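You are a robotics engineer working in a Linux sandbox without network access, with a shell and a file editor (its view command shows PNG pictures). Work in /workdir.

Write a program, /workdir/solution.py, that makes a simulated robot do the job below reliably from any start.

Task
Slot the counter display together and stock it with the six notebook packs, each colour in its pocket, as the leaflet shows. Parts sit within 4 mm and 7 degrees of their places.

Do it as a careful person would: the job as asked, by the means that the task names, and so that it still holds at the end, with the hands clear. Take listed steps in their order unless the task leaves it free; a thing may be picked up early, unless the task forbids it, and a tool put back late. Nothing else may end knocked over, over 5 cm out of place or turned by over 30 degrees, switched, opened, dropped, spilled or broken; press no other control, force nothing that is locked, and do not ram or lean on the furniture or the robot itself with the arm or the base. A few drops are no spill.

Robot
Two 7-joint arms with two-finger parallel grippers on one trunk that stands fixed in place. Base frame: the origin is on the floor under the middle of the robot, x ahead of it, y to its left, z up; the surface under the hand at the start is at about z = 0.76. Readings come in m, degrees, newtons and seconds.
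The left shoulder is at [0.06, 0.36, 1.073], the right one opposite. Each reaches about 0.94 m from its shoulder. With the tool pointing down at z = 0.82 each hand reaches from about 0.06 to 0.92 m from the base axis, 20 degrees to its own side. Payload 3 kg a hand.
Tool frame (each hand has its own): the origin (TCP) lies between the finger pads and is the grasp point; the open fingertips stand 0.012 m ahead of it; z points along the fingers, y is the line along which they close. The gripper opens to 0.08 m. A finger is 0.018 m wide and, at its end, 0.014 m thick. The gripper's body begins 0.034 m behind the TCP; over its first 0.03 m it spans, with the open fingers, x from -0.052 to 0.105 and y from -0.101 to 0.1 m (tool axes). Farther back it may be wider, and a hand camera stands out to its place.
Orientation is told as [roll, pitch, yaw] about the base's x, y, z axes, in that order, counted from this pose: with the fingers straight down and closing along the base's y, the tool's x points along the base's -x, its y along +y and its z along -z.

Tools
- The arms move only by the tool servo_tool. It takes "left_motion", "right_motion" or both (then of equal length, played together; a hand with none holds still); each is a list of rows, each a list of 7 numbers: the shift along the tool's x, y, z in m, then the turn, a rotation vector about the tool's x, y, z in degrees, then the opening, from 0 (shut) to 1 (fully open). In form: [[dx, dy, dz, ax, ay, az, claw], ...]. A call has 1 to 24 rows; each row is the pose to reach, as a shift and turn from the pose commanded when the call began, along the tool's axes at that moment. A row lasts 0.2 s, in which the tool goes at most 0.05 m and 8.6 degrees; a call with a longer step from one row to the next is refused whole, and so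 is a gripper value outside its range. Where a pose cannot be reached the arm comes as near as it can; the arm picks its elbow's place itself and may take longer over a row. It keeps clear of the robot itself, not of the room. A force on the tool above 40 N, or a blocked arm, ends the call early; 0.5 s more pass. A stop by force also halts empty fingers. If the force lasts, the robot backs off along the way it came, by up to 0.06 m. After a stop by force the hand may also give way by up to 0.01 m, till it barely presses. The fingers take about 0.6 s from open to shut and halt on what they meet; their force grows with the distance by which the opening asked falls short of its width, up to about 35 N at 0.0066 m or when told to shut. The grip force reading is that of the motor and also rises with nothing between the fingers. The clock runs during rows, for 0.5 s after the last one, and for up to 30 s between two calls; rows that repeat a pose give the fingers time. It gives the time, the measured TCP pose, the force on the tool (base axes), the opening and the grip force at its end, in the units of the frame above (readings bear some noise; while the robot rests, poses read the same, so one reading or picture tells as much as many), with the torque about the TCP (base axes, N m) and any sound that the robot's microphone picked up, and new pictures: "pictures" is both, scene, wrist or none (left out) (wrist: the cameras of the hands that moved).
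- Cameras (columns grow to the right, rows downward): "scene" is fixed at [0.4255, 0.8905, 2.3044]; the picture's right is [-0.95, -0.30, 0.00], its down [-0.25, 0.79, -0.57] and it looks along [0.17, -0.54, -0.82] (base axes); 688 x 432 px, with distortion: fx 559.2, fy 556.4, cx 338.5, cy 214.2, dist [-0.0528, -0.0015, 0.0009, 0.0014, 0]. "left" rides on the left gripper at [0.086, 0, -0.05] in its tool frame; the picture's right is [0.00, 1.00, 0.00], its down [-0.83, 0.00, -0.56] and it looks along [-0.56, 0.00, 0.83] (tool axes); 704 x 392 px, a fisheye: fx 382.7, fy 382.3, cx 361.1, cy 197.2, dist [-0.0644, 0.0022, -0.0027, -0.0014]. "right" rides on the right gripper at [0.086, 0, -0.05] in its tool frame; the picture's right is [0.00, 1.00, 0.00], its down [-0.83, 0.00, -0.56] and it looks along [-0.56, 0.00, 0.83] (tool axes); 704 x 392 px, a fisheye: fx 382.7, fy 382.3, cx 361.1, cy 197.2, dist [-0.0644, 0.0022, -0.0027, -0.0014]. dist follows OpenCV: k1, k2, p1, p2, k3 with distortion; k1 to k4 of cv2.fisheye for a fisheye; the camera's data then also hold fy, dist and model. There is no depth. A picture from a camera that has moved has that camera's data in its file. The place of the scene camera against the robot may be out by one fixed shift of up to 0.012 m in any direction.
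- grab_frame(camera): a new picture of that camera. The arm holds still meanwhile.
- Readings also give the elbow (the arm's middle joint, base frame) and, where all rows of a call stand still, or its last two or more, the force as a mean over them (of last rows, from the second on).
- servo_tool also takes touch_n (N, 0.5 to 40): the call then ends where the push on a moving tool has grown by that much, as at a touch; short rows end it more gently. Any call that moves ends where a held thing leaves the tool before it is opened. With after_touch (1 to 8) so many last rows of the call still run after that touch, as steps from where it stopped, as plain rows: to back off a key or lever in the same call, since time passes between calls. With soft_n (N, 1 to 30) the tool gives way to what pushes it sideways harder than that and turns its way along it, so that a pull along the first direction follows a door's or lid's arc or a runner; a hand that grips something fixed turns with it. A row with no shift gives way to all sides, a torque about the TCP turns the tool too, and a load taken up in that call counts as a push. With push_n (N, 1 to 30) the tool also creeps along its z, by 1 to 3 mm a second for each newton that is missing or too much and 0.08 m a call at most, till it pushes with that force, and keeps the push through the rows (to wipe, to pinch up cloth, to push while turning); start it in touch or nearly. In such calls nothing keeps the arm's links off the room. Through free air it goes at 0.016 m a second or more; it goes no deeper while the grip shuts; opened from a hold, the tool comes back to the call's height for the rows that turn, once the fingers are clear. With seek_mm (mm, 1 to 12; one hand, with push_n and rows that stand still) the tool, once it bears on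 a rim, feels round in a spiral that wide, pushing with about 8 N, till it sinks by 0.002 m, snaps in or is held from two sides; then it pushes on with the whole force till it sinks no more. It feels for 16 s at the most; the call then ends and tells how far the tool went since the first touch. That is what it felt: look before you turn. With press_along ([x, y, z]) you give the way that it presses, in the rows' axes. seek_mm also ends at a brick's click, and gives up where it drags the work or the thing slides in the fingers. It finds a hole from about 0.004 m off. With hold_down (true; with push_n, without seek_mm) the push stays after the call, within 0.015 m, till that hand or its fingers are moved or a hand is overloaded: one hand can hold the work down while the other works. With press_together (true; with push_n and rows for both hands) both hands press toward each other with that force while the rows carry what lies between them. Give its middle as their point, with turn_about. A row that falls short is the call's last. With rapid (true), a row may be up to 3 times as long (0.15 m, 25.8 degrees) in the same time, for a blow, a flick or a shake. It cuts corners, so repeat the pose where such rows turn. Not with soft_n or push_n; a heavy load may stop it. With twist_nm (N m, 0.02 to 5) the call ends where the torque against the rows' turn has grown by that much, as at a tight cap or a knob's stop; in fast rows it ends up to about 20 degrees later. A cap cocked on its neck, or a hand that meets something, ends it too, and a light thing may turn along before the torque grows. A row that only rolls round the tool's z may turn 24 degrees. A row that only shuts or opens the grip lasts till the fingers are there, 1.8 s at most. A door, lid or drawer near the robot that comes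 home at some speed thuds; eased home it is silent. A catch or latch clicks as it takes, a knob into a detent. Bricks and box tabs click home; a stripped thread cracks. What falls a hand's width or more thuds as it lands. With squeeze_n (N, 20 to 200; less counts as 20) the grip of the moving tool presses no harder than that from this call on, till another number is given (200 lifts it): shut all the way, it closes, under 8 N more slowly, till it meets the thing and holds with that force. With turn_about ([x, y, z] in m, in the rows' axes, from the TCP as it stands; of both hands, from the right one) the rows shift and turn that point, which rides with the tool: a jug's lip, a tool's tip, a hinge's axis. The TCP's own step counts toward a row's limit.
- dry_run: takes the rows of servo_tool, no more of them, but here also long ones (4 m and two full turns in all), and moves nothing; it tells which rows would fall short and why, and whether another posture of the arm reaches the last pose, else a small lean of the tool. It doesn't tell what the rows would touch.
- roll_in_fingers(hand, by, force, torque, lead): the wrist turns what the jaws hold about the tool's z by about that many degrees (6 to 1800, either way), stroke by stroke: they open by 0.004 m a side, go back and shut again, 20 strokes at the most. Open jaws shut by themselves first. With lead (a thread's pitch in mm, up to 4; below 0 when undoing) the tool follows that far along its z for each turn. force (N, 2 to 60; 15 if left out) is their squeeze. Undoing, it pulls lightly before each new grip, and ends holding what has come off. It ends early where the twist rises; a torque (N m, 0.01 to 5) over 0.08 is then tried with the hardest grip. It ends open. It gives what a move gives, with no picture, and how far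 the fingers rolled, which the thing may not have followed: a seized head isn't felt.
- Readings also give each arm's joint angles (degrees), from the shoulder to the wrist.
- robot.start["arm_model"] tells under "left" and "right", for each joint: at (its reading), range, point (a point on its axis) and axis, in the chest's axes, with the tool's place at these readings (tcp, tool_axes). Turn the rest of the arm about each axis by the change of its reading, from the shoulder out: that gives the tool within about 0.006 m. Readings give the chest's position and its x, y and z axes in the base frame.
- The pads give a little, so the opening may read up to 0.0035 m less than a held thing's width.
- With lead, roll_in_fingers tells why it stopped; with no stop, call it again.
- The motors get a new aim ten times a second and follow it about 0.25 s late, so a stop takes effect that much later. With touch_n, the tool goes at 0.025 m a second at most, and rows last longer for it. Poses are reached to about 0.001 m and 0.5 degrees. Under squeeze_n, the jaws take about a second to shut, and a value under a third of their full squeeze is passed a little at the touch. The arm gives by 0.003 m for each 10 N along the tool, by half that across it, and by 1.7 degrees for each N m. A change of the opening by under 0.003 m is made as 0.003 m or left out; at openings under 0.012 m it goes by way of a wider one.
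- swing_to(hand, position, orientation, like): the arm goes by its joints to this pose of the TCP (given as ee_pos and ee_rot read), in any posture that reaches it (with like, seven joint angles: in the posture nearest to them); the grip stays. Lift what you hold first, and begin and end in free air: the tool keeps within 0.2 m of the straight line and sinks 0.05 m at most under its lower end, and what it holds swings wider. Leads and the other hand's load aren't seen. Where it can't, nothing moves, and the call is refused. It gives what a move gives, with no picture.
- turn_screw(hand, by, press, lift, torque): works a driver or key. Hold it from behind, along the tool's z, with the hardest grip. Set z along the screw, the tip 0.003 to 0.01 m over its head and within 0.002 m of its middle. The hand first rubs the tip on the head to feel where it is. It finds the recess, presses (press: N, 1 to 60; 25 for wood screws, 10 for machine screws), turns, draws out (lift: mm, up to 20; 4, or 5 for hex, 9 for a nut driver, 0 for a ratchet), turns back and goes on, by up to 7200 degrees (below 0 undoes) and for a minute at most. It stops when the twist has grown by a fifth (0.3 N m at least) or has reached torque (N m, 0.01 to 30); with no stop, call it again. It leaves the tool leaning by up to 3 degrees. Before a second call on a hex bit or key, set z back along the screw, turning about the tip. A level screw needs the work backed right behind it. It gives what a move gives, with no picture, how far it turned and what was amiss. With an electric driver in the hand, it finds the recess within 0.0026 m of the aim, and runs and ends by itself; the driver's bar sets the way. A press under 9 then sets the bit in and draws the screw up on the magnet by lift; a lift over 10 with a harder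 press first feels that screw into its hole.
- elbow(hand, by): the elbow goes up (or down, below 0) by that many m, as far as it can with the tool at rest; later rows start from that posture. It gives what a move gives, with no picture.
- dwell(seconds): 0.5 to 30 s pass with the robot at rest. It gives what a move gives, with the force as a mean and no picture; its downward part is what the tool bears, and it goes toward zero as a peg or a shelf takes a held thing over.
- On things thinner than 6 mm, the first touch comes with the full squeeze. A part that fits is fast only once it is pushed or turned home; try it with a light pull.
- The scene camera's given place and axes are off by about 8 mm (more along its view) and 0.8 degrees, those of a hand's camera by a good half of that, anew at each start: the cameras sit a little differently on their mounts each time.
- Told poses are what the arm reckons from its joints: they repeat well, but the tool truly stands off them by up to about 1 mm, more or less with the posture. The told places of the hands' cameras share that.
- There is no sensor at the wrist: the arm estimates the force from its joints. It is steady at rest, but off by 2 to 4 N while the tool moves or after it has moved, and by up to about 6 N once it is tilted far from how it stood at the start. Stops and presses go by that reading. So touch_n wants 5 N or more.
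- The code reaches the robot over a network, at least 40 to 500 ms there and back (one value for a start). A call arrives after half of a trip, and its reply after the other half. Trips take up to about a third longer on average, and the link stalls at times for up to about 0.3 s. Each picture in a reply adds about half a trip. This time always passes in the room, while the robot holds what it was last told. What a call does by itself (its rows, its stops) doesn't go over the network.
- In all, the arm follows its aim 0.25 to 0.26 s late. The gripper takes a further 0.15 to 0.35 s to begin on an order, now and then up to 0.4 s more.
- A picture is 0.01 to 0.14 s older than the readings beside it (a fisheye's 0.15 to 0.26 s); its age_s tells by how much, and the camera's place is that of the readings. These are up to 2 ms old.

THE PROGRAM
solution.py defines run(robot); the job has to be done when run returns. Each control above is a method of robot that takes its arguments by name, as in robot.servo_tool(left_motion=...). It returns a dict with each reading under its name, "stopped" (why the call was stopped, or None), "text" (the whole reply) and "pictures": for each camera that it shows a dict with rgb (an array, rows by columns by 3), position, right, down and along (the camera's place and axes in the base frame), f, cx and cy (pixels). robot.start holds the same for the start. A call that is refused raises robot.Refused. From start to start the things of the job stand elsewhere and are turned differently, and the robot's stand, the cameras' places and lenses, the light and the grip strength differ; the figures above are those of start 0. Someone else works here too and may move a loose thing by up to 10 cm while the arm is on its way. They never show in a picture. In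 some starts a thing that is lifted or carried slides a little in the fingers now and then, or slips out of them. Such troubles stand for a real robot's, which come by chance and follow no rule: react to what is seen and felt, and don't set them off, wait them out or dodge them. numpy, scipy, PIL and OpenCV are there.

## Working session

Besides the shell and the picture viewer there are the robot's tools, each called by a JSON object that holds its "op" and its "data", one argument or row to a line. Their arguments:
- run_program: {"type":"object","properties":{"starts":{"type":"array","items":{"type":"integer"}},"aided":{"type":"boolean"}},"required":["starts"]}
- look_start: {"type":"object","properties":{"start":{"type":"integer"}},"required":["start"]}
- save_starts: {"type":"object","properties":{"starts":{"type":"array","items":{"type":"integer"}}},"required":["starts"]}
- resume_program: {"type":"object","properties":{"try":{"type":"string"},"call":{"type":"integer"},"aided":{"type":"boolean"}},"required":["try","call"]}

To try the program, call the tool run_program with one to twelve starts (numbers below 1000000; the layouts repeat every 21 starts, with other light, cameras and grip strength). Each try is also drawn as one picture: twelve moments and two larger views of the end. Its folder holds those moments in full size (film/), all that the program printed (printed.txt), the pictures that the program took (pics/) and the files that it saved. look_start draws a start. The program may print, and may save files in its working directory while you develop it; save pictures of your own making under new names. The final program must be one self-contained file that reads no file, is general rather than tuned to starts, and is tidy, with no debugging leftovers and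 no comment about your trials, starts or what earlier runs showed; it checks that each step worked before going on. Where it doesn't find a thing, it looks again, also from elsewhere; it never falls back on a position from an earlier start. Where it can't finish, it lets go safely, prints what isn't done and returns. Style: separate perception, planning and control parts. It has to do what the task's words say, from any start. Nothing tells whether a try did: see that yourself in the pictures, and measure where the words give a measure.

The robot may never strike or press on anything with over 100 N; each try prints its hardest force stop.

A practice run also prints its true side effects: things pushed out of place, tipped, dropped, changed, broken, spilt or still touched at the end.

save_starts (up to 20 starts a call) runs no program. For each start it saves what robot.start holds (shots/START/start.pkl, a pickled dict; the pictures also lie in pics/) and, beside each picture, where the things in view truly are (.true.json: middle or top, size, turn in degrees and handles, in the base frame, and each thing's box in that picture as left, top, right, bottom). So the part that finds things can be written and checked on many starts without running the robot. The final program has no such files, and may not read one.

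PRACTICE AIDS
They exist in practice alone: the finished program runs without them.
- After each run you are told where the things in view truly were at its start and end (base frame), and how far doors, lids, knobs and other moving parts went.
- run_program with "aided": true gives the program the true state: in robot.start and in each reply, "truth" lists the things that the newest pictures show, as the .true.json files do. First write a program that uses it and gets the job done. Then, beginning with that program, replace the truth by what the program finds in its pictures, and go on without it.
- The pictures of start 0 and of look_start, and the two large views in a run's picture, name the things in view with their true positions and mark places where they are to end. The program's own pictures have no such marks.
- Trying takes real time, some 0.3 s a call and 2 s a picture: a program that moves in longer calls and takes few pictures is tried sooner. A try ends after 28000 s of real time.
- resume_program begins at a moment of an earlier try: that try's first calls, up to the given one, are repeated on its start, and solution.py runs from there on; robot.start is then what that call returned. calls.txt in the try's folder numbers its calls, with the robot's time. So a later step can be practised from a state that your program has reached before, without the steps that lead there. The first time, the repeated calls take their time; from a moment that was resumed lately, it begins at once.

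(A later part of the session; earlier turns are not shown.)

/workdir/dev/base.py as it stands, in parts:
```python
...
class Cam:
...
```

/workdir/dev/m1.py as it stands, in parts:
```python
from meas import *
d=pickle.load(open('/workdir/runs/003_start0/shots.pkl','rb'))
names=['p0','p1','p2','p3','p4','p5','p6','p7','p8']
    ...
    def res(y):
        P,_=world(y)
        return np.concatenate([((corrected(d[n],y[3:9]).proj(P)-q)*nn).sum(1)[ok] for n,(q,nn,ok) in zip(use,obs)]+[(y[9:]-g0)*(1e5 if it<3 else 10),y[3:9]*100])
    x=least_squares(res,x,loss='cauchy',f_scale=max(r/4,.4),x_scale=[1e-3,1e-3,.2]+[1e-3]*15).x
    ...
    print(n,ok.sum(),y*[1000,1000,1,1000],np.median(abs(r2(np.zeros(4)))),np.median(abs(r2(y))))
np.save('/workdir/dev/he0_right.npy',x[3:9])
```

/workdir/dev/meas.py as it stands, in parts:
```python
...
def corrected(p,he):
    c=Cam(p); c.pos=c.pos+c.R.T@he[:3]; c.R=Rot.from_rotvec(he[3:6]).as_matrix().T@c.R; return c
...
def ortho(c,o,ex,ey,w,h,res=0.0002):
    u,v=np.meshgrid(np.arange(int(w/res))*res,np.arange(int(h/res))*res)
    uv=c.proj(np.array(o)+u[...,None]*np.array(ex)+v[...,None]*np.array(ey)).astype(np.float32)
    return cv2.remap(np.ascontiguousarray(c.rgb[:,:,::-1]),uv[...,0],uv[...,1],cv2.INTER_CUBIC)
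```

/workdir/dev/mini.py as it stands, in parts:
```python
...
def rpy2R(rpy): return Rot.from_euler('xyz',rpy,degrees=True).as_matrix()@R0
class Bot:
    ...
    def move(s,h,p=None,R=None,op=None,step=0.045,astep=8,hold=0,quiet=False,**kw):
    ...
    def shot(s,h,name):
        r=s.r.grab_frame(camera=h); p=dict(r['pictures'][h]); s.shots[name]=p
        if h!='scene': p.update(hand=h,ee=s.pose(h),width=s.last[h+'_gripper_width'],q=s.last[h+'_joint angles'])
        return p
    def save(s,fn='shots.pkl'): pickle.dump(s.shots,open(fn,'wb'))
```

View /workdir/v/a.png

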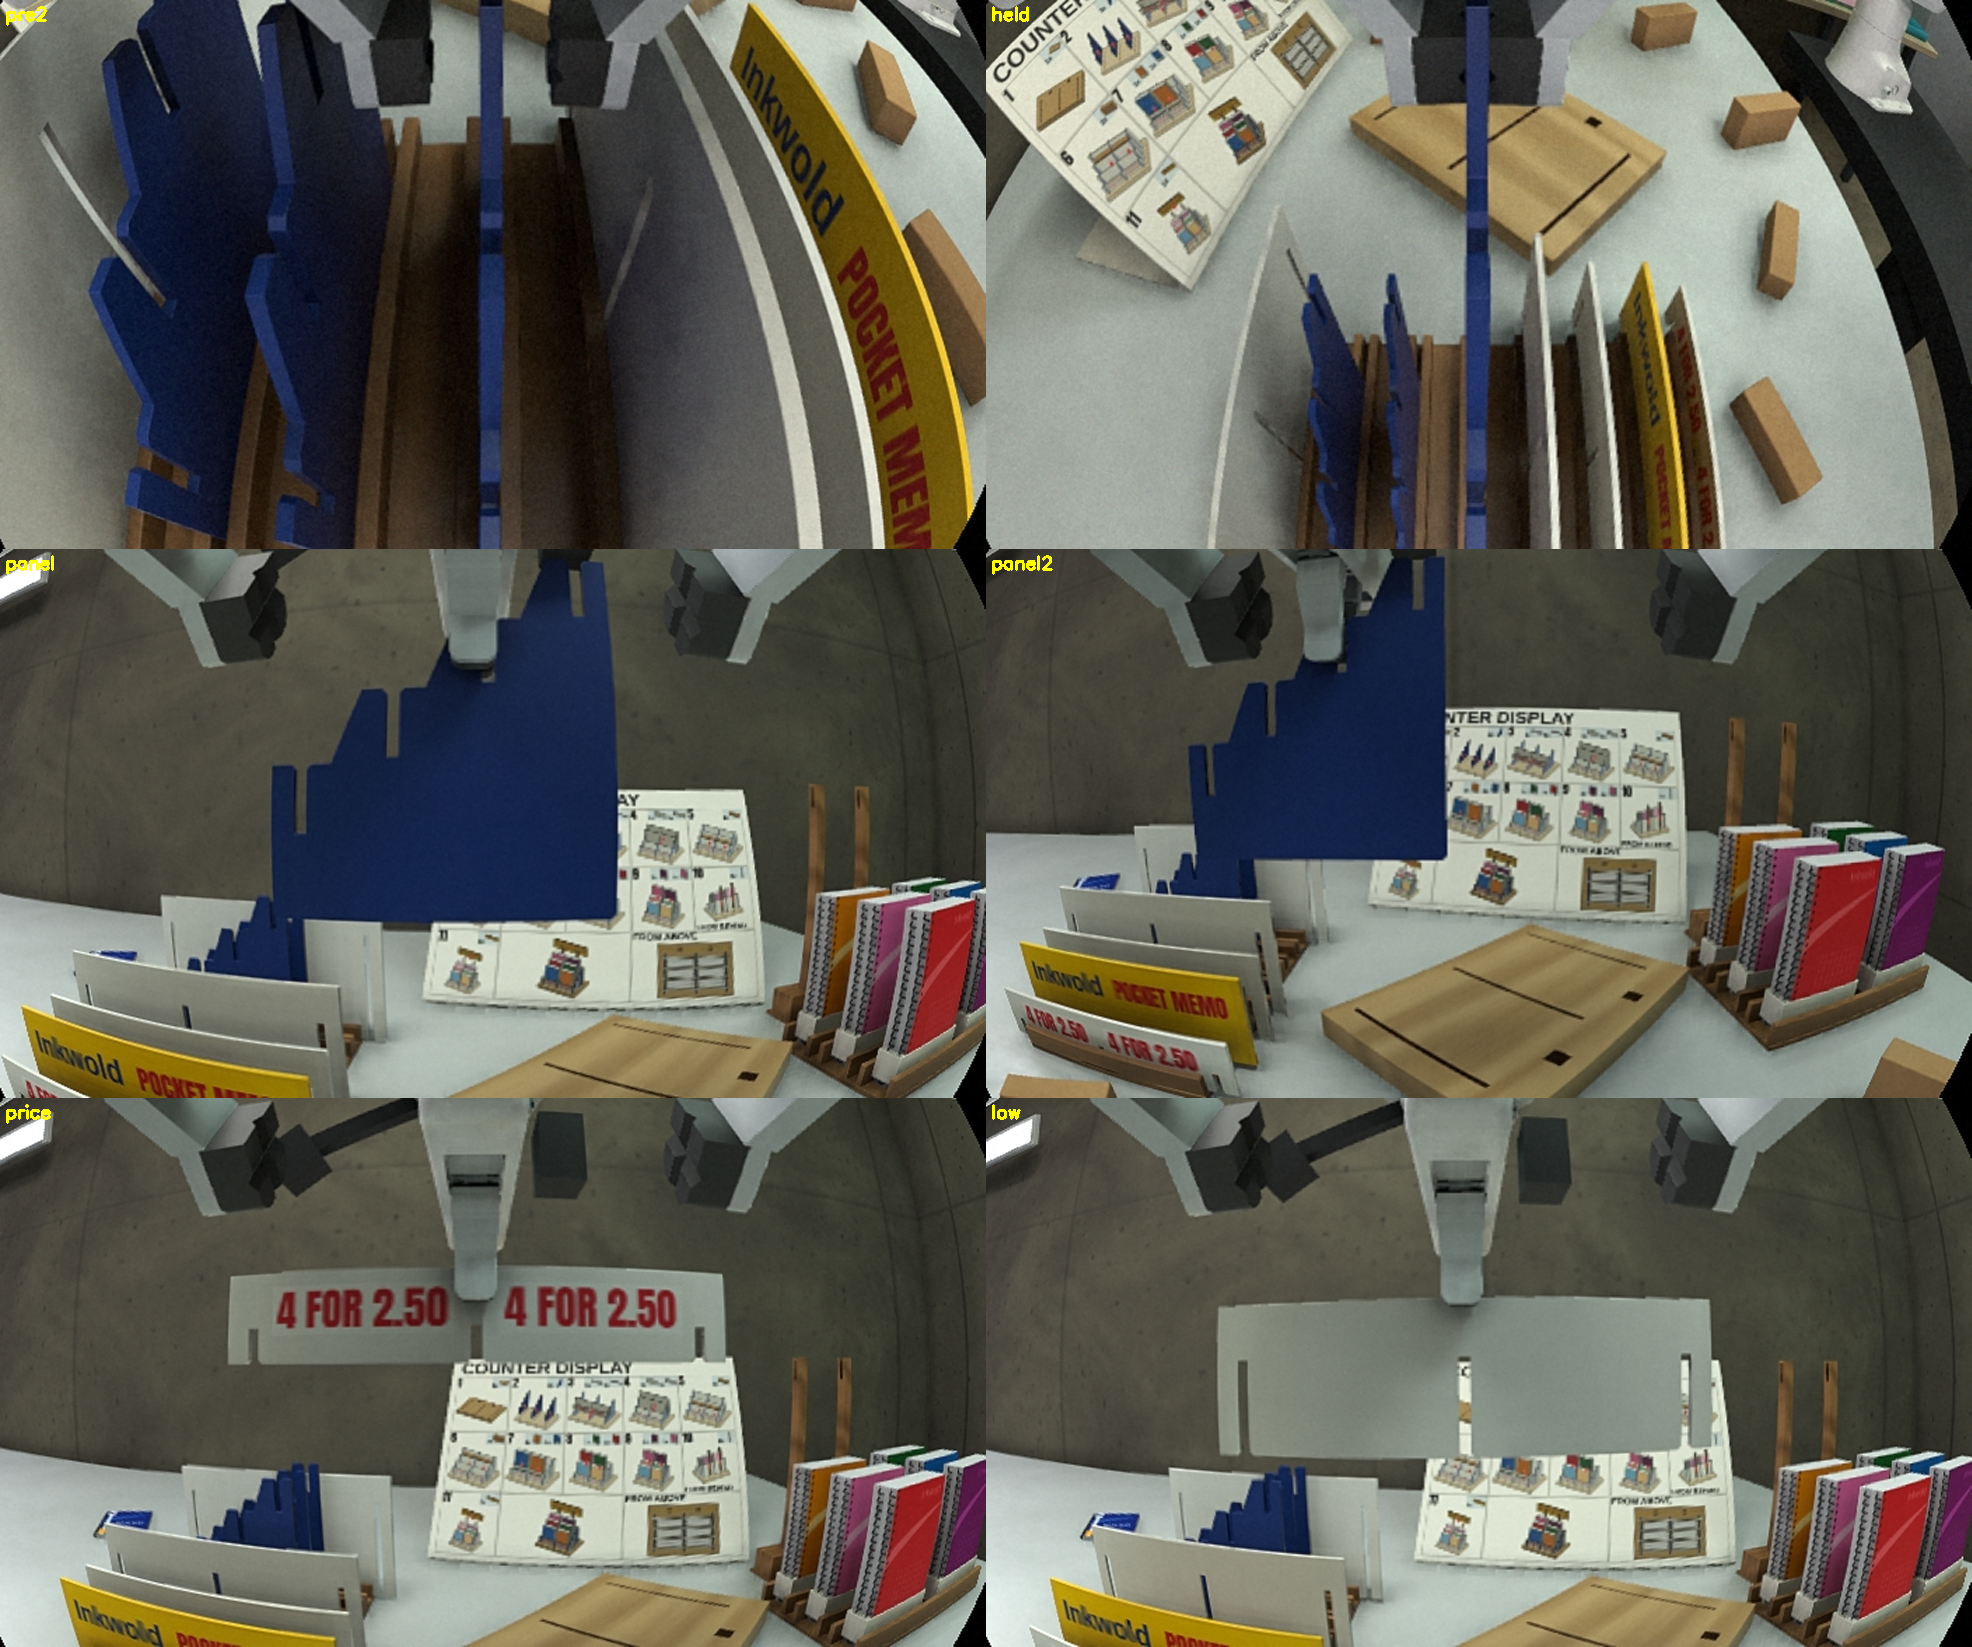

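```bash
cd /workdir/dev; sed -e "s#003_start0#004_start0#; s#names=\[.*#names=['p0','p1','p2','p3','p4']#; s#he0_right#he0_left#; s#(1e5 if it<3 else 10)#1e5#; s#g0=np.array.*#g0=np.array([.27,.193,.11,.0046,-.0811,.0601,.055,.0745,.0148])#" m1.py > m2.py; python3 m2.py | tail -7; sed -e "s#(1e5 if it<3 else 10)#1e5#; s#g0=np.array.*#g0=np.array([.27,.193,.11,.0046,-.0811,.0601,.055,.0745,.0148])#" m1.py > m3.py; python3 m3.py | tail -10
cat > m4.py <<'EOF'
from meas import *
d=pickle.load(open('/workdir/runs/004_start0/shots.pkl','rb'))
he=np.load('he0_right.npy')
def grid(im,res,step=0.01):
    k=int(round(step/res))
    for i in range(0,im.shape[1],k): im[:,i]=(im[:,i]*0.6+np.array([0,100,100])).astype(np.uint8); cv2.putText(im,str(int(round(i*res*1000))),(i+2,12),0,0.4,(0,255,255))
    for i in range(0,im.shape[0],k): im[i]=(im[i]*0.6+np.array([0,100,100])).astype(np.uint8); cv2.putText(im,str(int(round(i*res*1000))),(2,i+12),0,0.4,(0,255,255))
    return im
c=corrected(d['panel'],he); p,R=d['panel_l']['ee']; print(p)
im=ortho(c,[p[0]-0.002,p[1]+0.014+0.08,p[2]+0.041+0.01],[0,-1,0],[0,0,-1],0.16,0.175,0.0002)
a=grid(cv2.convertScaleAbs(im,alpha=1.8),0.0002)
c=corrected(d['header'],he); p,R=d['header_l']['ee']
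b=grid(ortho(c,[p[0]-0.002,p[1]+0.14,p[2]+0.017],[0,-1,0],[0,0,-1],0.28,0.11625,0.0004),0.0004)
c=corrected(d['price'],he); p,R=d['price_l']['ee']
b2=grid(ortho(c,[p[0]-0.002,p[1]+0.14,p[2]+0.014],[0,-1,0],[0,0,-1],0.28,0.07,0.0004),0.0004)
c=corrected(d['high'],he); p,R=d['high_l']['ee']
b3=grid(ortho(c,[p[0]-0.002,p[1]+0.14,p[2]+0.018],[0,-1,0],[0,0,-1],0.28,0.13,0.0004),0.0004)
r=np.vstack([b,b2,b3]); r=np.vstack([r,np.zeros((a.shape[0]-r.shape[0],r.shape[1],3),np.uint8)])
cv2.imwrite('/workdir/v/a.png',np.hstack([a,r]))
EOF
python3 m4.py
```

```text
2 [  0.7471  -0.0621 136.5117] [ 0.3196 -2.1209 -3.2962 -5.585  13.7338 -6.5957] [269.9996 192.9987 110.0021   4.5986 -81.1001  60.0999  55.0004  74.5002  14.7997] 0.19282036566197688
1.5 [  0.7471  -0.0621 136.5281] [ 0.2564 -2.1155 -3.2981 -5.5644 13.9541 -6.8077] [269.9996 192.999  110.002    4.5987 -81.1001  60.0999  55.0004  74.5002  14.7998] 0.18722566853794345
p0 347 [ 0.2457  0.1967 -0.0648 -0.0539] 0.16940514743326054 0.1799194596160228
p1 348 [-0.5462 -0.6682 -0.034  -0.3509] 0.3540523983538127 0.19331522160626874
p2 348 [ 0.0908 -0.0509  0.0766 -0.3134] 0.19414870254695057 0.17448031085404747
p3 343 [-0.0283  0.0071 -0.06    0.1309] 0.1407127380371339 0.13079320823599766
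p4 348 [ 0.0383 -0.0388  0.0355  0.1078] 0.1955787166953123 0.18269152863196486
1.5 [  0.7474  -0.0621 136.2206] [-1.0346 -1.1756  2.1217 -7.0607  2.6776  4.5721] [269.999  192.9986 109.9995   4.6004 -81.0999  60.1001  55.0004  74.5011  14.8002] 0.21285500856484996
p0 345 [-0.0409 -0.0015 -0.0305  0.2431] 0.1726365163922303 0.13369903836155816
p1 348 [-0.0153  0.0444 -0.0114 -0.1285] 0.15342867001889754 0.14059897830253887
p2 348 [ 0.0038  0.3715 -0.0661 -0.7003] 0.2677783509716525 0.11452851952332814
p3 322 [-0.1253  0.2093 -0.0344 -0.5318] 0.2608676855452406 0.22566528481275355
p4 272 [-0.0937 -0.2339  0.0263 -0.3615] 0.23768125055358322 0.13957387836086702
p5 330 [-0.0111  0.0618  0.0321  0.1012] 0.14579314365983645 0.12682787565764014
p6 348 [-0.0667 -0.0255  0.0532 -0.036 ] 0.20779942162336024 0.19812509099176664
p7 228 [-0.0683  0.2388  0.007   0.2716] 0.28376948088407083 0.16604445061206363
p8 204 [-0.1655  0.1441 -0.009   0.3824] 0.3634076453745594 0.20568502661985633
[0.6197 0.0503 1.0498]
```

View /workdir/v/a.png

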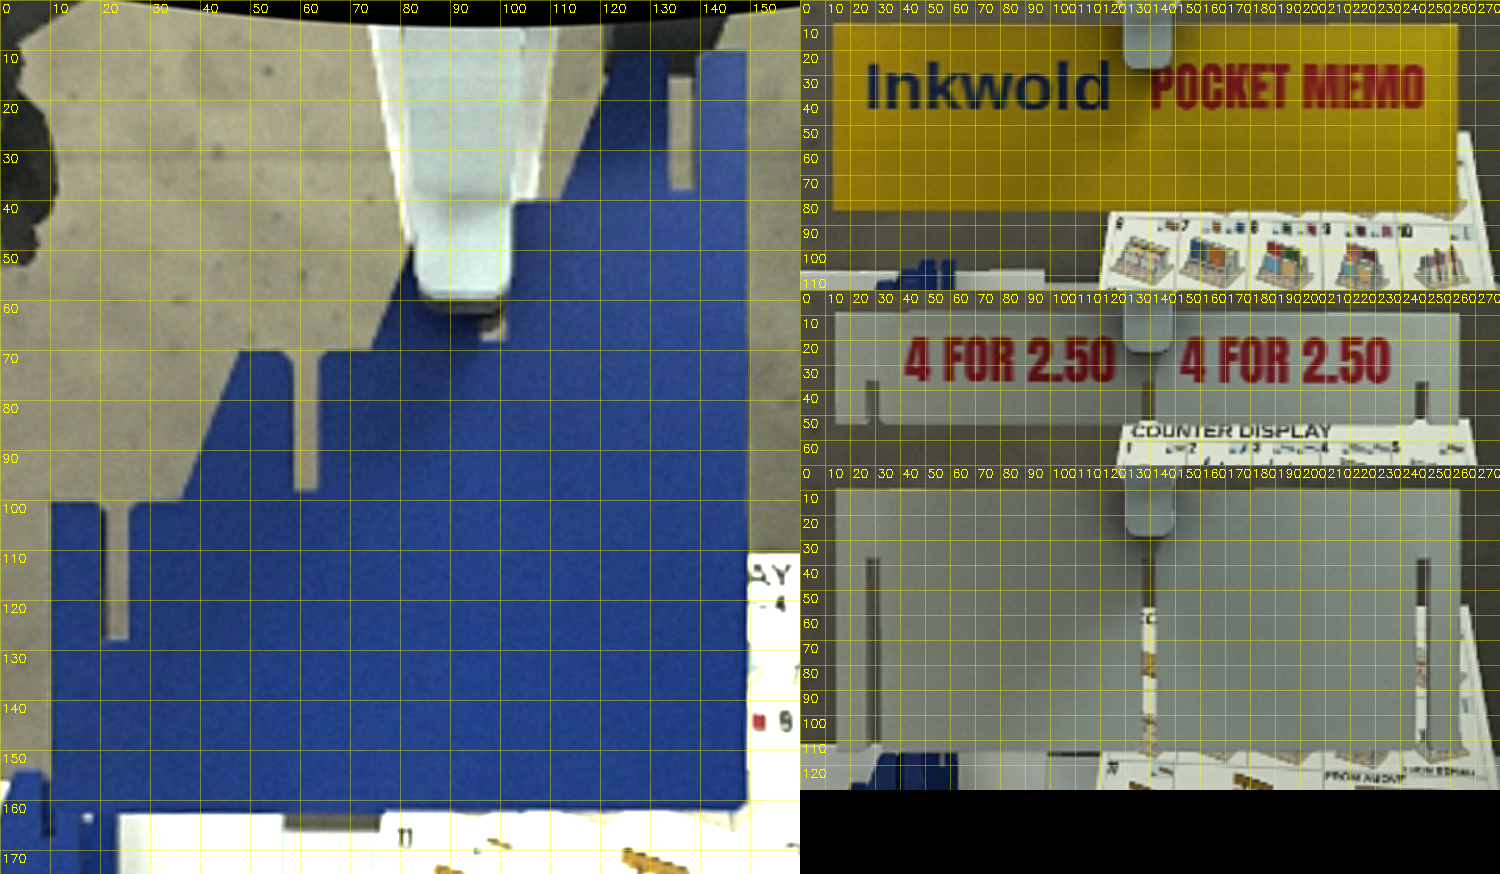

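```bash
cd /workdir; ls runs/004_start0/film; python3 -c "
import cv2,glob,numpy as np
f=sorted(glob.glob('runs/004_start0/film/*.png'))
ims=[cv2.imread(x) for x in f]; print(ims[0].shape)
m=np.vstack([np.hstack([cv2.resize(i,None,fx=600/i.shape[1],fy=600/i.shape[1]) for i in ims[k:k+3]]) for k in (6,9)])
cv2.imwrite('v/a.png',m)
"; python3 -c "
import pickle
d=pickle.load(open('runs/004_start0/shots.pkl','rb'))
for k in ('panel','panel2','price','high','k0','k1','k3','k6'): print(k,d[k]['q'])
"
```

```text
00_0s.png
01_20s.png
02_32s.png
03_50s.png
04_64s.png
05_82s.png
06_93s.png
07_115s.png
08_130s.png
09_153s.png
10_171s.png
11_192s.png
(400, 640, 3)
panel [-78.1, -36.9, 132.5, 105.7, 129.5, -31.5, -72.5]
panel2 [-70.3, -20.7, 124.8, 117.3, 139.1, -32.5, -88.4]
price [-65.7, -36.8, 120.1, 106.6, 143.4, -32.6, -84.5]
high [-63.7, -39.1, 116.6, 106.2, 148.1, -31.6, -88.0]
k0 [-54.0, -9.9, 90.9, 122.3, 163.6, -32.7, -129.3]
k1 [-58.3, -8.3, 93.8, 121.8, 163.1, -32.7, -130.6]
k3 [-92.9, -2.3, 121.0, 120.1, 164.8, -32.5, -150.1]
k6 [-132.4, -4.3, 157.2, 116.7, 164.4, -32.2, -151.4]
```

View /workdir/v/a.png

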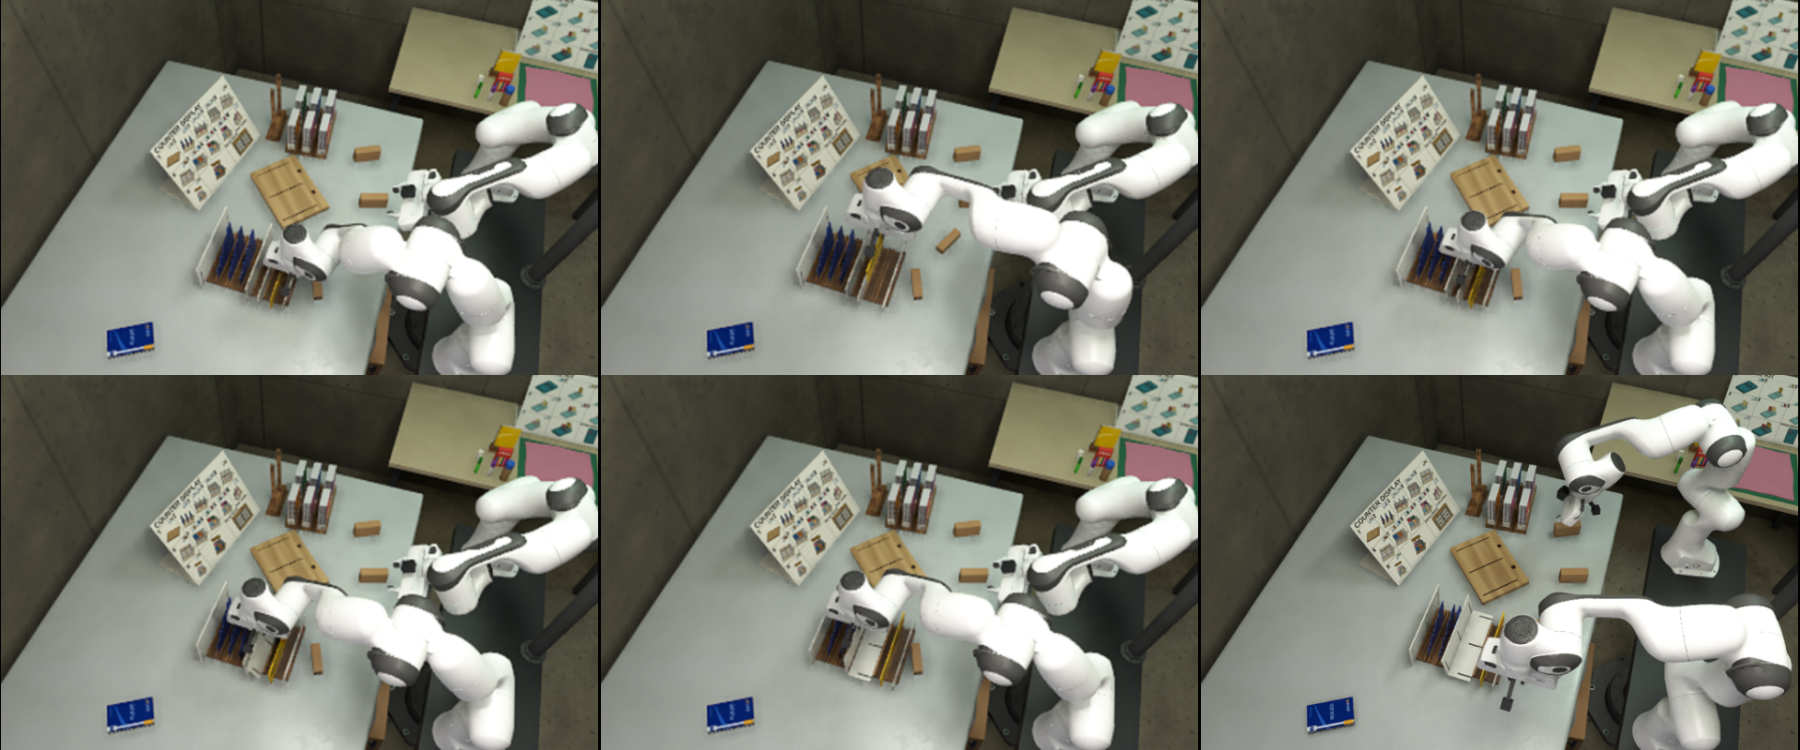

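```bash
cd /workdir/dev; cat > m5.py <<'EOF'
from meas import *
import json
tiles=[]
for s in range(20):
    d=pickle.load(open(f'/workdir/shots/{s}/start.pkl','rb'))
    c=Cam(d['pictures']['scene'])
    im=ortho(c,[1.2,0.8,0.76],[0,-1,0],[-1,0,0],1.6,1.0,0.004)
    for x in (0.3,0.4): cv2.line(im,(0,int((1.2-x)/.004)),(400,int((1.2-x)/.004)),(0,0,255),1)
    for y in (-0.6,0,0.6): cv2.line(im,(int((.8-y)/.004),0),(int((.8-y)/.004),250),(0,0,255),1)
    cv2.putText(im,str(s),(5,20),0,.7,(0,255,255),2)
    tiles.append(im)
    T=json.load(open(f'/workdir/shots/{s}/pics/000_scene.true.json'))['things']
    print(s,[(t['name'][0],*t['centre'][:2],int(t['yaw'])) for t in T if 'riser' in t['name']])
cv2.imwrite('/workdir/v/a.png',np.vstack([np.hstack(tiles[i:i+4]) for i in range(0,20,4)]))
EOF
python3 m5.py
```

```text
0 [('l', 0.542, 0.264, 112), ('l', 0.481, 0.075, 63), ('t', 0.506, -0.312, -153), ('t', 0.435, -0.107, -162)]
1 [('l', 0.594, -0.13, -117), ('l', 0.563, 0.074, -83), ('t', 0.479, -0.336, -79), ('t', 0.566, -0.509, 5)]
2 [('l', 0.442, 0.211, 89), ('l', 0.532, -0.013, 137), ('t', 0.528, -0.176, 6), ('t', 0.502, -0.308, 87)]
3 [('l', 0.437, 0.201, 9), ('l', 0.55, -0.067, -106), ('t', 0.515, -0.195, 84), ('t', 0.562, -0.315, -10)]
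4 [('l', 0.431, 0.226, -31), ('l', 0.549, 0.045, 81), ('t', 0.393, -0.148, -66), ('t', 0.559, -0.139, -29)]
5 [('l', 0.423, 0.194, 13), ('l', 0.593, -0.221, 64), ('t', 0.516, 0.028, -176), ('t', 0.47, -0.376, 51)]
6 [('l', 0.439, 0.104, -169), ('l', 0.521, -0.026, 63), ('t', 0.532, -0.282, 172), ('t', 0.488, -0.464, -54)]
7 [('l', 0.488, -0.242, -95), ('l', 0.604, -0.276, 77), ('t', 0.55, -0.091, 45), ('t', 0.54, -0.483, 2)]
8 [('l', 0.577, 0.017, -71), ('l', 0.521, -0.191, -147), ('t', 0.56, -0.37, 176), ('t', 0.57, -0.474, -92)]
9 [('l', 0.478, 0.258, 167), ('l', 0.423, -0.15, -146), ('t', 0.533, -0.113, -104), ('t', 0.489, -0.392, -120)]
10 [('l', 0.559, 0.335, -118), ('l', 0.517, 0.166, 153), ('t', 0.49, -0.08, 123), ('t', 0.514, -0.234, -178)]
11 [('l', 0.654, -0.058, 88), ('l', 0.542, 0.038, -16), ('t', 0.587, -0.308, 66), ('t', 0.624, -0.162, 9)]
12 [('l', 0.547, 0.188, 75), ('l', 0.557, 0.049, -14), ('t', 0.577, -0.283, -7), ('t', 0.548, -0.084, -81)]
13 [('l', 0.566, 0.045, 84), ('l', 0.511, 0.157, 20), ('t', 0.54, -0.163, -40), ('t', 0.474, 0.071, 14)]
14 [('l', 0.503, -0.081, -63), ('l', 0.598, -0.03, -63), ('t', 0.598, 0.085, -177), ('t', 0.56, -0.309, 109)]
15 [('l', 0.574, 0.011, -99), ('l', 0.495, -0.219, 79), ('t', 0.583, -0.135, -100), ('t', 0.48, -0.377, 52)]
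16 [('l', 0.597, 0.047, 102), ('l', 0.616, -0.122, -75), ('t', 0.485, -0.362, -157), ('t', 0.502, -0.24, 24)]
17 [('l', 0.541, 0.287, -1), ('l', 0.476, -0.099, -68), ('t', 0.451, -0.225, 173), ('t', 0.553, -0.328, -33)]
18 [('l', 0.567, 0.136, 128), ('l', 0.576, 0.0, -86), ('t', 0.588, -0.258, 76), ('t', 0.449, -0.358, -162)]
19 [('l', 0.517, 0.047, -36), ('l', 0.533, -0.071, 161), ('t', 0.556, -0.382, 112), ('t', 0.537, -0.215, -67)]
```

View /workdir/v/a.png

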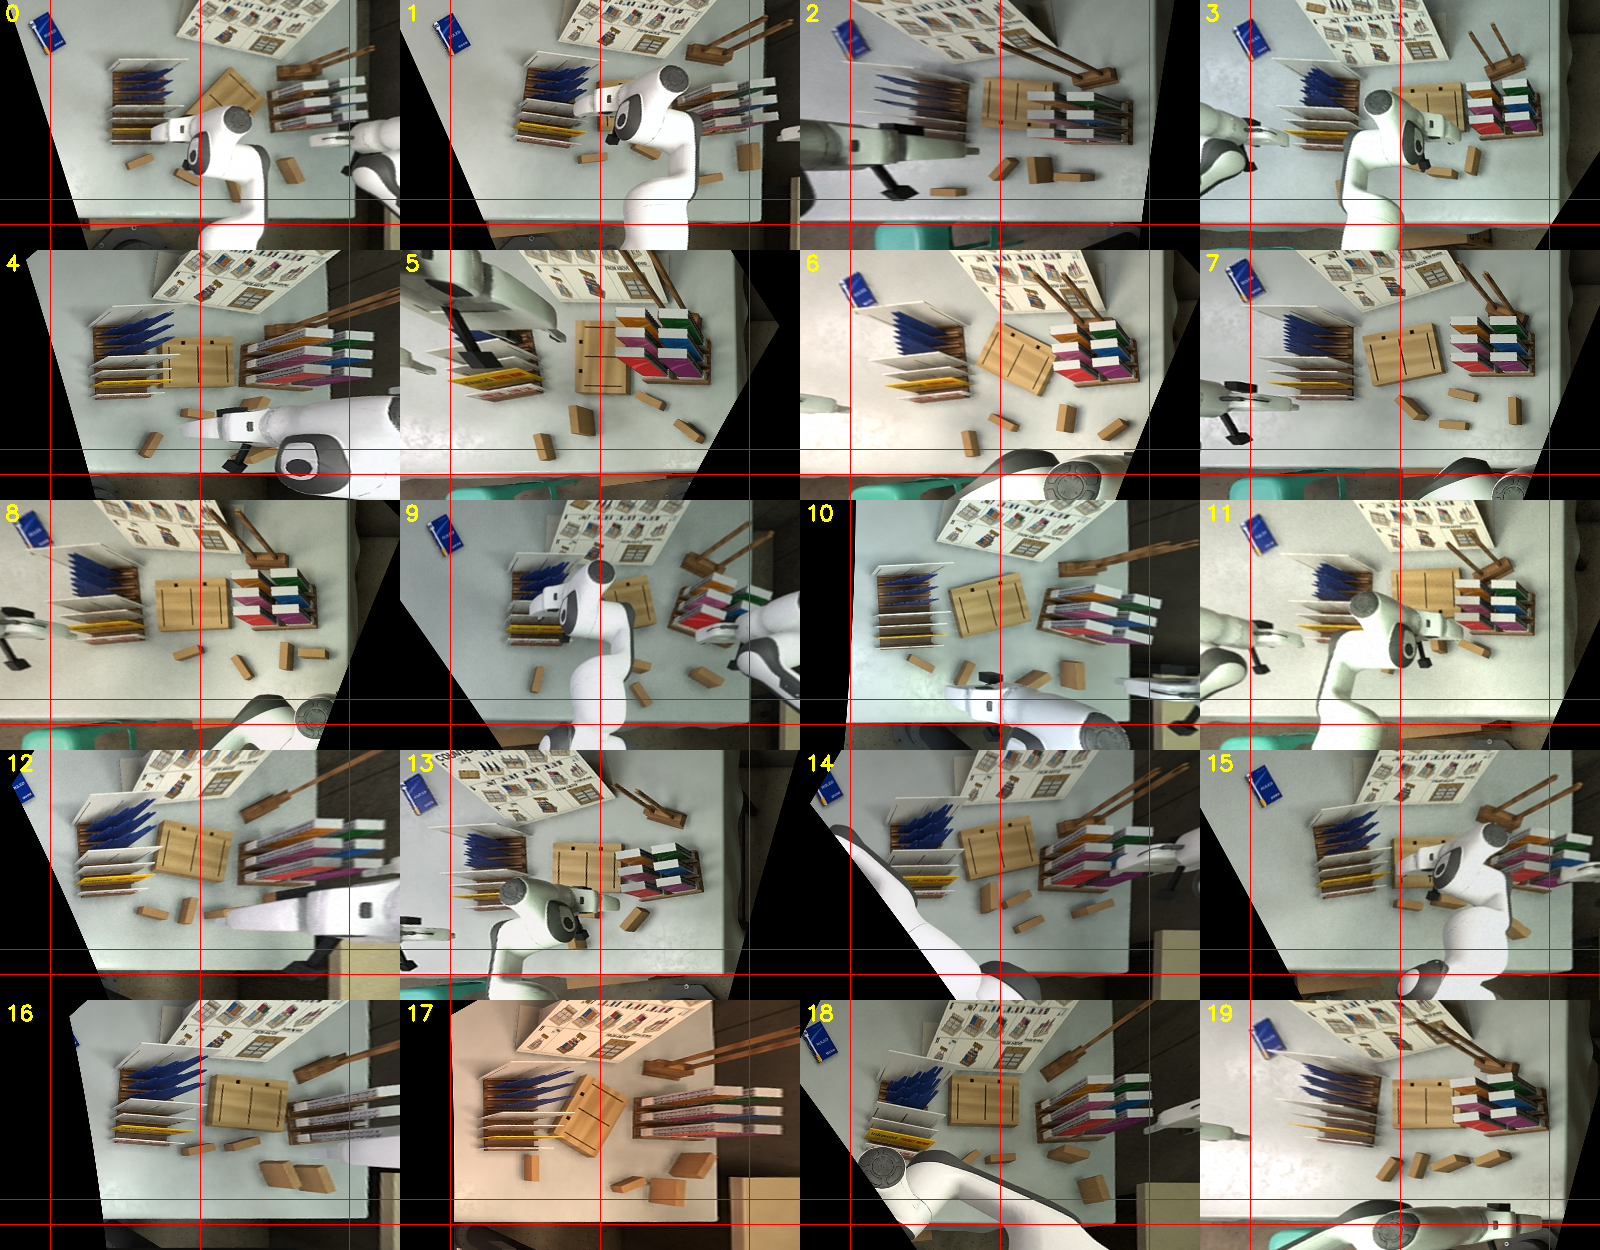

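```bash
cd /workdir; cp dev/mini.py solution.py; cat >> solution.py <<'EOF'
def run(robot):
    b=Bot(robot)
    def look(h,name,p,rpy):
        b.move(h,p,rpy2R(rpy),hold=1,quiet=True); b.shot(h,name)
    b.move('left',[0.42,0.30,1.12],quiet=True)
    look('right','A',[0.40,-0.2,1.12],[0,0,0])
    look('left','A_l',[0.40,0.22,1.12],[0,0,0])
    look('right','B',[0.62,-0.22,1.12],[0,0,0])
    look('left','B_l',[0.60,0.25,1.12],[0,0,0])
    look('right','C',[0.76,-0.36,1.13],[0,-10,0])
    if abs(robot.start['left_ee_pos'][0]-0.5962)<1e-3:
        look('right','k2',[0.76,-0.24,1.08],[0,0,-80])
        look('right','k3',[0.76,-0.52,1.08],[0,0,80])
        look('right','k4',[0.80,-0.38,1.10],[0,-25,0])
        look('right','k5',[0.84,-0.26,1.08],[0,-20,-50])
        look('right','k5b',[0.84,-0.24,0.98],[0,-20,-60])
        b.move('right',[0.8,-0.24,1.1],rpy2R([0,-10,-50]),quiet=True)
        b.move('right',[0.6,-0.36,1.1],rpy2R([0,0,0]),quiet=True)
        look('right','k0',[0.58,-0.38,0.97],[0,0,0])
        look('right','k1',[0.70,-0.17,0.92],[0,0,-90])
        look('left','r2',[0.68,0.46,0.95],[0,0,-90])
        look('left','r3',[0.80,0.46,0.97],[0,0,-90])
        look('left','r4',[0.55,0.42,0.93],[0,0,-50])
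    b.save()
EOF
```

```text
(no output)
```

{"op": "run_program", "data": {
  "starts": [0,1,4,9,12,17]
}}

```text
start 0: the program ran to its end; ended at 50 s after 33 calls; force stops 0; side effects: none; picture: runs/005_start0/film.png
truly, at the start (base frame, m): display plinth middle [0.747, -0.062, 0.773], turned 136.0 degrees; stepped side panel middle [0.78, 0.274, 0.842], turned -90.0 degrees; stepped side panel middle [0.82, 0.274, 0.842], turned -90.0 degrees; stepped side panel middle [0.86, 0.274, 0.842], turned -90.0 degrees; price board middle [0.62, 0.265, 0.788], turned -90.0 degrees; low cross board middle [0.7, 0.265, 0.803], turned -90.0 degrees; high cross board middle [0.74, 0.265, 0.818], turned -90.0 degrees; tall cross board middle [0.9, 0.265, 0.833], turned -90.0 degrees; low riser middle [0.542, 0.264, 0.775], turned 112.0 degrees; low riser middle [0.481, 0.075, 0.775], turned 63.0 degrees; tall riser middle [0.506, -0.312, 0.79], turned -153.0 degrees; tall riser middle [0.435, -0.107, 0.79], turned -162.0 degrees; blue notebook pack middle [0.756, -0.438, 0.839], turned -85.0 degrees; orange notebook pack middle [0.804, -0.303, 0.839], turned -85.0 degrees; red notebook pack middle [0.684, -0.314, 0.839], turned -85.0 degrees; green notebook pack middle [0.816, -0.432, 0.839], turned -85.0 degrees
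truly, at the end (base frame, m): display plinth middle [0.747, -0.062, 0.773], turned 136.0 degrees; stepped side panel middle [0.78, 0.274, 0.842], turned -90.0 degrees; stepped side panel middle [0.82, 0.274, 0.842], turned -90.0 degrees; stepped side panel middle [0.86, 0.274, 0.842], turned -90.0 degrees; price board middle [0.62, 0.265, 0.788], turned -90.0 degrees; low cross board middle [0.7, 0.265, 0.803], turned -90.0 degrees; high cross board middle [0.74, 0.265, 0.818], turned -90.0 degrees; tall cross board middle [0.9, 0.265, 0.833], turned -90.0 degrees; low riser middle [0.542, 0.264, 0.775], turned 112.0 degrees; low riser middle [0.481, 0.075, 0.775], turned 63.0 degrees; tall riser middle [0.506, -0.312, 0.79], turned -153.0 degrees; tall riser middle [0.435, -0.107, 0.79], turned -162.0 degrees; blue notebook pack middle [0.756, -0.438, 0.839], turned -85.0 degrees; orange notebook pack middle [0.804, -0.303, 0.839], turned -85.0 degrees; red notebook pack middle [0.684, -0.314, 0.839], turned -85.0 degrees; green notebook pack middle [0.816, -0.432, 0.839], turned -85.0 degrees

start 1: the program ran to its end; ended at 15 s after 11 calls; force stops 0; side effects: none; picture: runs/005_start1/film.png
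truly, at the start (base frame, m): display plinth middle [0.77, -0.082, 0.773], turned -88.0 degrees; stepped side panel middle [0.786, 0.25, 0.842], turned -98.0 degrees; stepped side panel middle [0.826, 0.244, 0.842], turned -98.0 degrees; stepped side panel middle [0.865, 0.239, 0.842], turned -98.0 degrees; price board middle [0.626, 0.263, 0.788], turned -98.0 degrees; low cross board middle [0.706, 0.252, 0.803], turned -98.0 degrees; high cross board middle [0.745, 0.246, 0.818], turned -98.0 degrees; tall cross board middle [0.904, 0.225, 0.833], turned -98.0 degrees; low riser middle [0.594, -0.13, 0.775], turned -117.0 degrees; low riser middle [0.563, 0.074, 0.775], turned -83.0 degrees; tall riser middle [0.479, -0.336, 0.79], turned -79.0 degrees; tall riser middle [0.566, -0.509, 0.79], turned 5.0 degrees; blue notebook pack middle [0.745, -0.436, 0.839], turned -84.0 degrees; orange notebook pack middle [0.791, -0.3, 0.839], turned -84.0 degrees; red notebook pack middle [0.671, -0.313, 0.839], turned -84.0 degrees; green notebook pack middle [0.805, -0.429, 0.839], turned -84.0 degrees
truly, at the end (base frame, m): display plinth middle [0.77, -0.082, 0.773], turned -88.0 degrees; stepped side panel middle [0.786, 0.25, 0.842], turned -98.0 degrees; stepped side panel middle [0.826, 0.244, 0.842], turned -98.0 degrees; stepped side panel middle [0.865, 0.239, 0.842], turned -98.0 degrees; price board middle [0.626, 0.263, 0.788], turned -98.0 degrees; low cross board middle [0.706, 0.252, 0.803], turned -98.0 degrees; high cross board middle [0.745, 0.246, 0.818], turned -98.0 degrees; tall cross board middle [0.904, 0.225, 0.833], turned -98.0 degrees; low riser middle [0.594, -0.13, 0.775], turned -117.0 degrees; low riser middle [0.563, 0.074,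 0.775], turned -83.0 degrees; tall riser middle [0.479, -0.336, 0.79], turned -79.0 degrees; tall riser middle [0.566, -0.509, 0.79], turned 5.0 degrees; blue notebook pack middle [0.745, -0.436, 0.839], turned -84.0 degrees; orange notebook pack middle [0.791, -0.3, 0.839], turned -84.0 degrees; red notebook pack middle [0.671, -0.313, 0.839], turned -84.0 degrees; green notebook pack middle [0.805, -0.429, 0.839], turned -84.0 degrees

start 4: the program ran to its end; ended at 10 s after 11 calls; force stops 0; side effects: none; picture: runs/005_start4/film.png
truly, at the start (base frame, m): display plinth middle [0.751, 0.049, 0.773], turned -89.0 degrees; stepped side panel middle [0.783, 0.341, 0.842], turned -88.0 degrees; stepped side panel middle [0.823, 0.342, 0.842], turned -88.0 degrees; stepped side panel middle [0.862, 0.343, 0.842], turned -88.0 degrees; price board middle [0.623, 0.327, 0.788], turned -88.0 degrees; low cross board middle [0.703, 0.33, 0.803], turned -88.0 degrees; high cross board middle [0.743, 0.331, 0.818], turned -88.0 degrees; tall cross board middle [0.903, 0.335, 0.833], turned -88.0 degrees; low riser middle [0.431, 0.226, 0.775], turned -31.0 degrees; low riser middle [0.549, 0.045, 0.775], turned 81.0 degrees; tall riser middle [0.393, -0.148, 0.79], turned -66.0 degrees; tall riser middle [0.559, -0.139, 0.79], turned -29.0 degrees; blue notebook pack middle [0.727, -0.33, 0.839], turned -95.0 degrees; orange notebook pack middle [0.797, -0.205, 0.839], turned -95.0 degrees; red notebook pack middle [0.677, -0.195, 0.839], turned -95.0 degrees; green notebook pack middle [0.786, -0.335, 0.839], turned -95.0 degrees
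truly, at the end (base frame, m): display plinth middle [0.751, 0.049, 0.773], turned -89.0 degrees; stepped side panel middle [0.783, 0.341, 0.842], turned -88.0 degrees; stepped side panel middle [0.823, 0.342, 0.842], turned -88.0 degrees; stepped side panel middle [0.862, 0.343, 0.842], turned -88.0 degrees; price board middle [0.623, 0.327, 0.788], turned -88.0 degrees; low cross board middle [0.703, 0.33, 0.803], turned -88.0 degrees; high cross board middle [0.743, 0.331, 0.818], turned -88.0 degrees; tall cross board middle [0.903, 0.335, 0.833], turned -88.0 degrees; low riser middle [0.431, 0.226, 0.775], turned -31.0 degrees; low riser middle [0.549, 0.045, 0.775], turned 81.0 degrees; tall riser middle [0.393, -0.148, 0.79], turned -66.0 degrees; tall riser middle [0.559, -0.139, 0.79], turned -29.0 degrees; blue notebook pack middle [0.727, -0.33, 0.839], turned -95.0 degrees; orange notebook pack middle [0.797, -0.205, 0.839], turned -95.0 degrees; red notebook pack middle [0.677, -0.195, 0.839], turned -95.0 degrees; green notebook pack middle [0.786, -0.335, 0.839], turned -95.0 degrees

start 9: the program ran to its end; ended at 12 s after 11 calls; force stops 0; side effects: none; picture: runs/005_start9/film.png
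truly, at the start (base frame, m): display plinth middle [0.766, -0.052, 0.773], turned -78.0 degrees; stepped side panel middle [0.785, 0.266, 0.842], turned -91.0 degrees; stepped side panel middle [0.825, 0.266, 0.842], turned -91.0 degrees; stepped side panel middle [0.865, 0.265, 0.842], turned -91.0 degrees; price board middle [0.624, 0.259, 0.788], turned -91.0 degrees; low cross board middle [0.704, 0.258, 0.803], turned -91.0 degrees; high cross board middle [0.744, 0.257, 0.818], turned -91.0 degrees; tall cross board middle [0.904, 0.256, 0.833], turned -91.0 degrees; low riser middle [0.478, 0.258, 0.775], turned 167.0 degrees; low riser middle [0.423, -0.15, 0.775], turned -146.0 degrees; tall riser middle [0.533, -0.113, 0.79], turned -104.0 degrees; tall riser middle [0.489, -0.392, 0.79], turned -120.0 degrees; blue notebook pack middle [0.709, -0.465, 0.839], turned -109.0 degrees; orange notebook pack middle [0.808, -0.362, 0.839], turned -109.0 degrees; red notebook pack middle [0.694, -0.323, 0.839], turned -109.0 degrees; green notebook pack middle [0.766, -0.485, 0.839], turned -109.0 degrees
truly, at the end (base frame, m): display plinth middle [0.766, -0.052, 0.773], turned -78.0 degrees; stepped side panel middle [0.785, 0.266, 0.842], turned -91.0 degrees; stepped side panel middle [0.825, 0.266, 0.842], turned -91.0 degrees; stepped side panel middle [0.865, 0.265, 0.842], turned -91.0 degrees; price board middle [0.624, 0.259, 0.788], turned -91.0 degrees; low cross board middle [0.704, 0.258, 0.803], turned -91.0 degrees; high cross board middle [0.744, 0.257, 0.818], turned -91.0 degrees; tall cross board middle [0.904, 0.256, 0.833], turned -91.0 degrees; low riser middle [0.478, 0.258, 0.775], turned 167.0 degrees; low riser middle [0.423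, -0.15, 0.775], turned -146.0 degrees; tall riser middle [0.533, -0.113, 0.79], turned -104.0 degrees; tall riser middle [0.489, -0.392, 0.79], turned -120.0 degrees; blue notebook pack middle [0.709, -0.465, 0.839], turned -109.0 degrees; orange notebook pack middle [0.808, -0.362, 0.839], turned -109.0 degrees; red notebook pack middle [0.694, -0.323, 0.839], turned -109.0 degrees; green notebook pack middle [0.766, -0.485, 0.839], turned -109.0 degrees

start 12: the program ran to its end; ended at 11 s after 11 calls; force stops 0; side effects: none; picture: runs/005_start12/film.png
truly, at the start (base frame, m): display plinth middle [0.788, 0.036, 0.773], turned -100.0 degrees; stepped side panel middle [0.786, 0.382, 0.842], turned -86.0 degrees; stepped side panel middle [0.826, 0.384, 0.842], turned -86.0 degrees; stepped side panel middle [0.866, 0.387, 0.842], turned -86.0 degrees; price board middle [0.627, 0.362, 0.788], turned -86.0 degrees; low cross board middle [0.707, 0.367, 0.803], turned -86.0 degrees; high cross board middle [0.747, 0.37, 0.818], turned -86.0 degrees; tall cross board middle [0.906, 0.38, 0.833], turned -86.0 degrees; low riser middle [0.547, 0.188, 0.775], turned 75.0 degrees; low riser middle [0.557, 0.049, 0.775], turned -14.0 degrees; tall riser middle [0.577, -0.283, 0.79], turned -7.0 degrees; tall riser middle [0.548, -0.084, 0.79], turned -81.0 degrees; blue notebook pack middle [0.741, -0.361, 0.839], turned -91.0 degrees; orange notebook pack middle [0.804, -0.232, 0.839], turned -91.0 degrees; red notebook pack middle [0.684, -0.23, 0.839], turned -91.0 degrees; green notebook pack middle [0.801, -0.362, 0.839], turned -91.0 degrees
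truly, at the end (base frame, m): display plinth middle [0.788, 0.036, 0.773], turned -100.0 degrees; stepped side panel middle [0.786, 0.382, 0.842], turned -86.0 degrees; stepped side panel middle [0.826, 0.384, 0.842], turned -86.0 degrees; stepped side panel middle [0.866, 0.387, 0.842], turned -86.0 degrees; price board middle [0.627, 0.362, 0.788], turned -86.0 degrees; low cross board middle [0.707, 0.367, 0.803], turned -86.0 degrees; high cross board middle [0.747, 0.37, 0.818], turned -86.0 degrees; tall cross board middle [0.906, 0.38, 0.833], turned -86.0 degrees; low riser middle [0.547, 0.188, 0.775], turned 75.0 degrees; low riser middle [0.557, 0.049, 0.775], turned -14.0 degrees; tall riser middle [0.577, -0.283, 0.79], turned -7.0 degrees; tall riser middle [0.548, -0.084, 0.79], turned -81.0 degrees; blue notebook pack middle [0.741, -0.361, 0.839], turned -91.0 degrees; orange notebook pack middle [0.804, -0.232, 0.839], turned -91.0 degrees; red notebook pack middle [0.684, -0.23, 0.839], turned -91.0 degrees; green notebook pack middle [0.801, -0.362, 0.839], turned -91.0 degrees

start 17: the program ran to its end; ended at 14 s after 11 calls; force stops 0; side effects: none; picture: runs/005_start17/film.png
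truly, at the start (base frame, m): display plinth middle [0.749, 0.058, 0.773], turned -31.0 degrees; stepped side panel middle [0.78, 0.374, 0.842], turned -90.0 degrees; stepped side panel middle [0.82, 0.374, 0.842], turned -90.0 degrees; stepped side panel middle [0.86, 0.374, 0.842], turned -90.0 degrees; price board middle [0.62, 0.365, 0.788], turned -90.0 degrees; low cross board middle [0.7, 0.365, 0.803], turned -90.0 degrees; high cross board middle [0.74, 0.365, 0.818], turned -90.0 degrees; tall cross board middle [0.9, 0.365, 0.833], turned -90.0 degrees; low riser middle [0.541, 0.287, 0.775], turned -1.0 degrees; low riser middle [0.476, -0.099, 0.775], turned -68.0 degrees; tall riser middle [0.451, -0.225, 0.79], turned 173.0 degrees; tall riser middle [0.553, -0.328, 0.79], turned -33.0 degrees; blue notebook pack middle [0.736, -0.337, 0.839], turned -92.0 degrees; orange notebook pack middle [0.802, -0.21, 0.839], turned -92.0 degrees; red notebook pack middle [0.682, -0.205, 0.839], turned -92.0 degrees; green notebook pack middle [0.796, -0.34, 0.839], turned -92.0 degrees
truly, at the end (base frame, m): display plinth middle [0.749, 0.058, 0.773], turned -31.0 degrees; stepped side panel middle [0.78, 0.374, 0.842], turned -90.0 degrees; stepped side panel middle [0.82, 0.374, 0.842], turned -90.0 degrees; stepped side panel middle [0.86, 0.374, 0.842], turned -90.0 degrees; price board middle [0.62, 0.365, 0.788], turned -90.0 degrees; low cross board middle [0.7, 0.365, 0.803], turned -90.0 degrees; high cross board middle [0.74, 0.365, 0.818], turned -90.0 degrees; tall cross board middle [0.9, 0.365, 0.833], turned -90.0 degrees; low riser middle [0.541, 0.287, 0.775], turned -1.0 degrees; low riser middle [0.476, -0.099, 0.775], turned -68.0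 degrees; tall riser middle [0.451, -0.225, 0.79], turned 173.0 degrees; tall riser middle [0.553, -0.328, 0.79], turned -33.0 degrees; blue notebook pack middle [0.736, -0.337, 0.839], turned -92.0 degrees; orange notebook pack middle [0.802, -0.21, 0.839], turned -92.0 degrees; red notebook pack middle [0.682, -0.205, 0.839], turned -92.0 degrees; green notebook pack middle [0.796, -0.34, 0.839], turned -92.0 degrees
```

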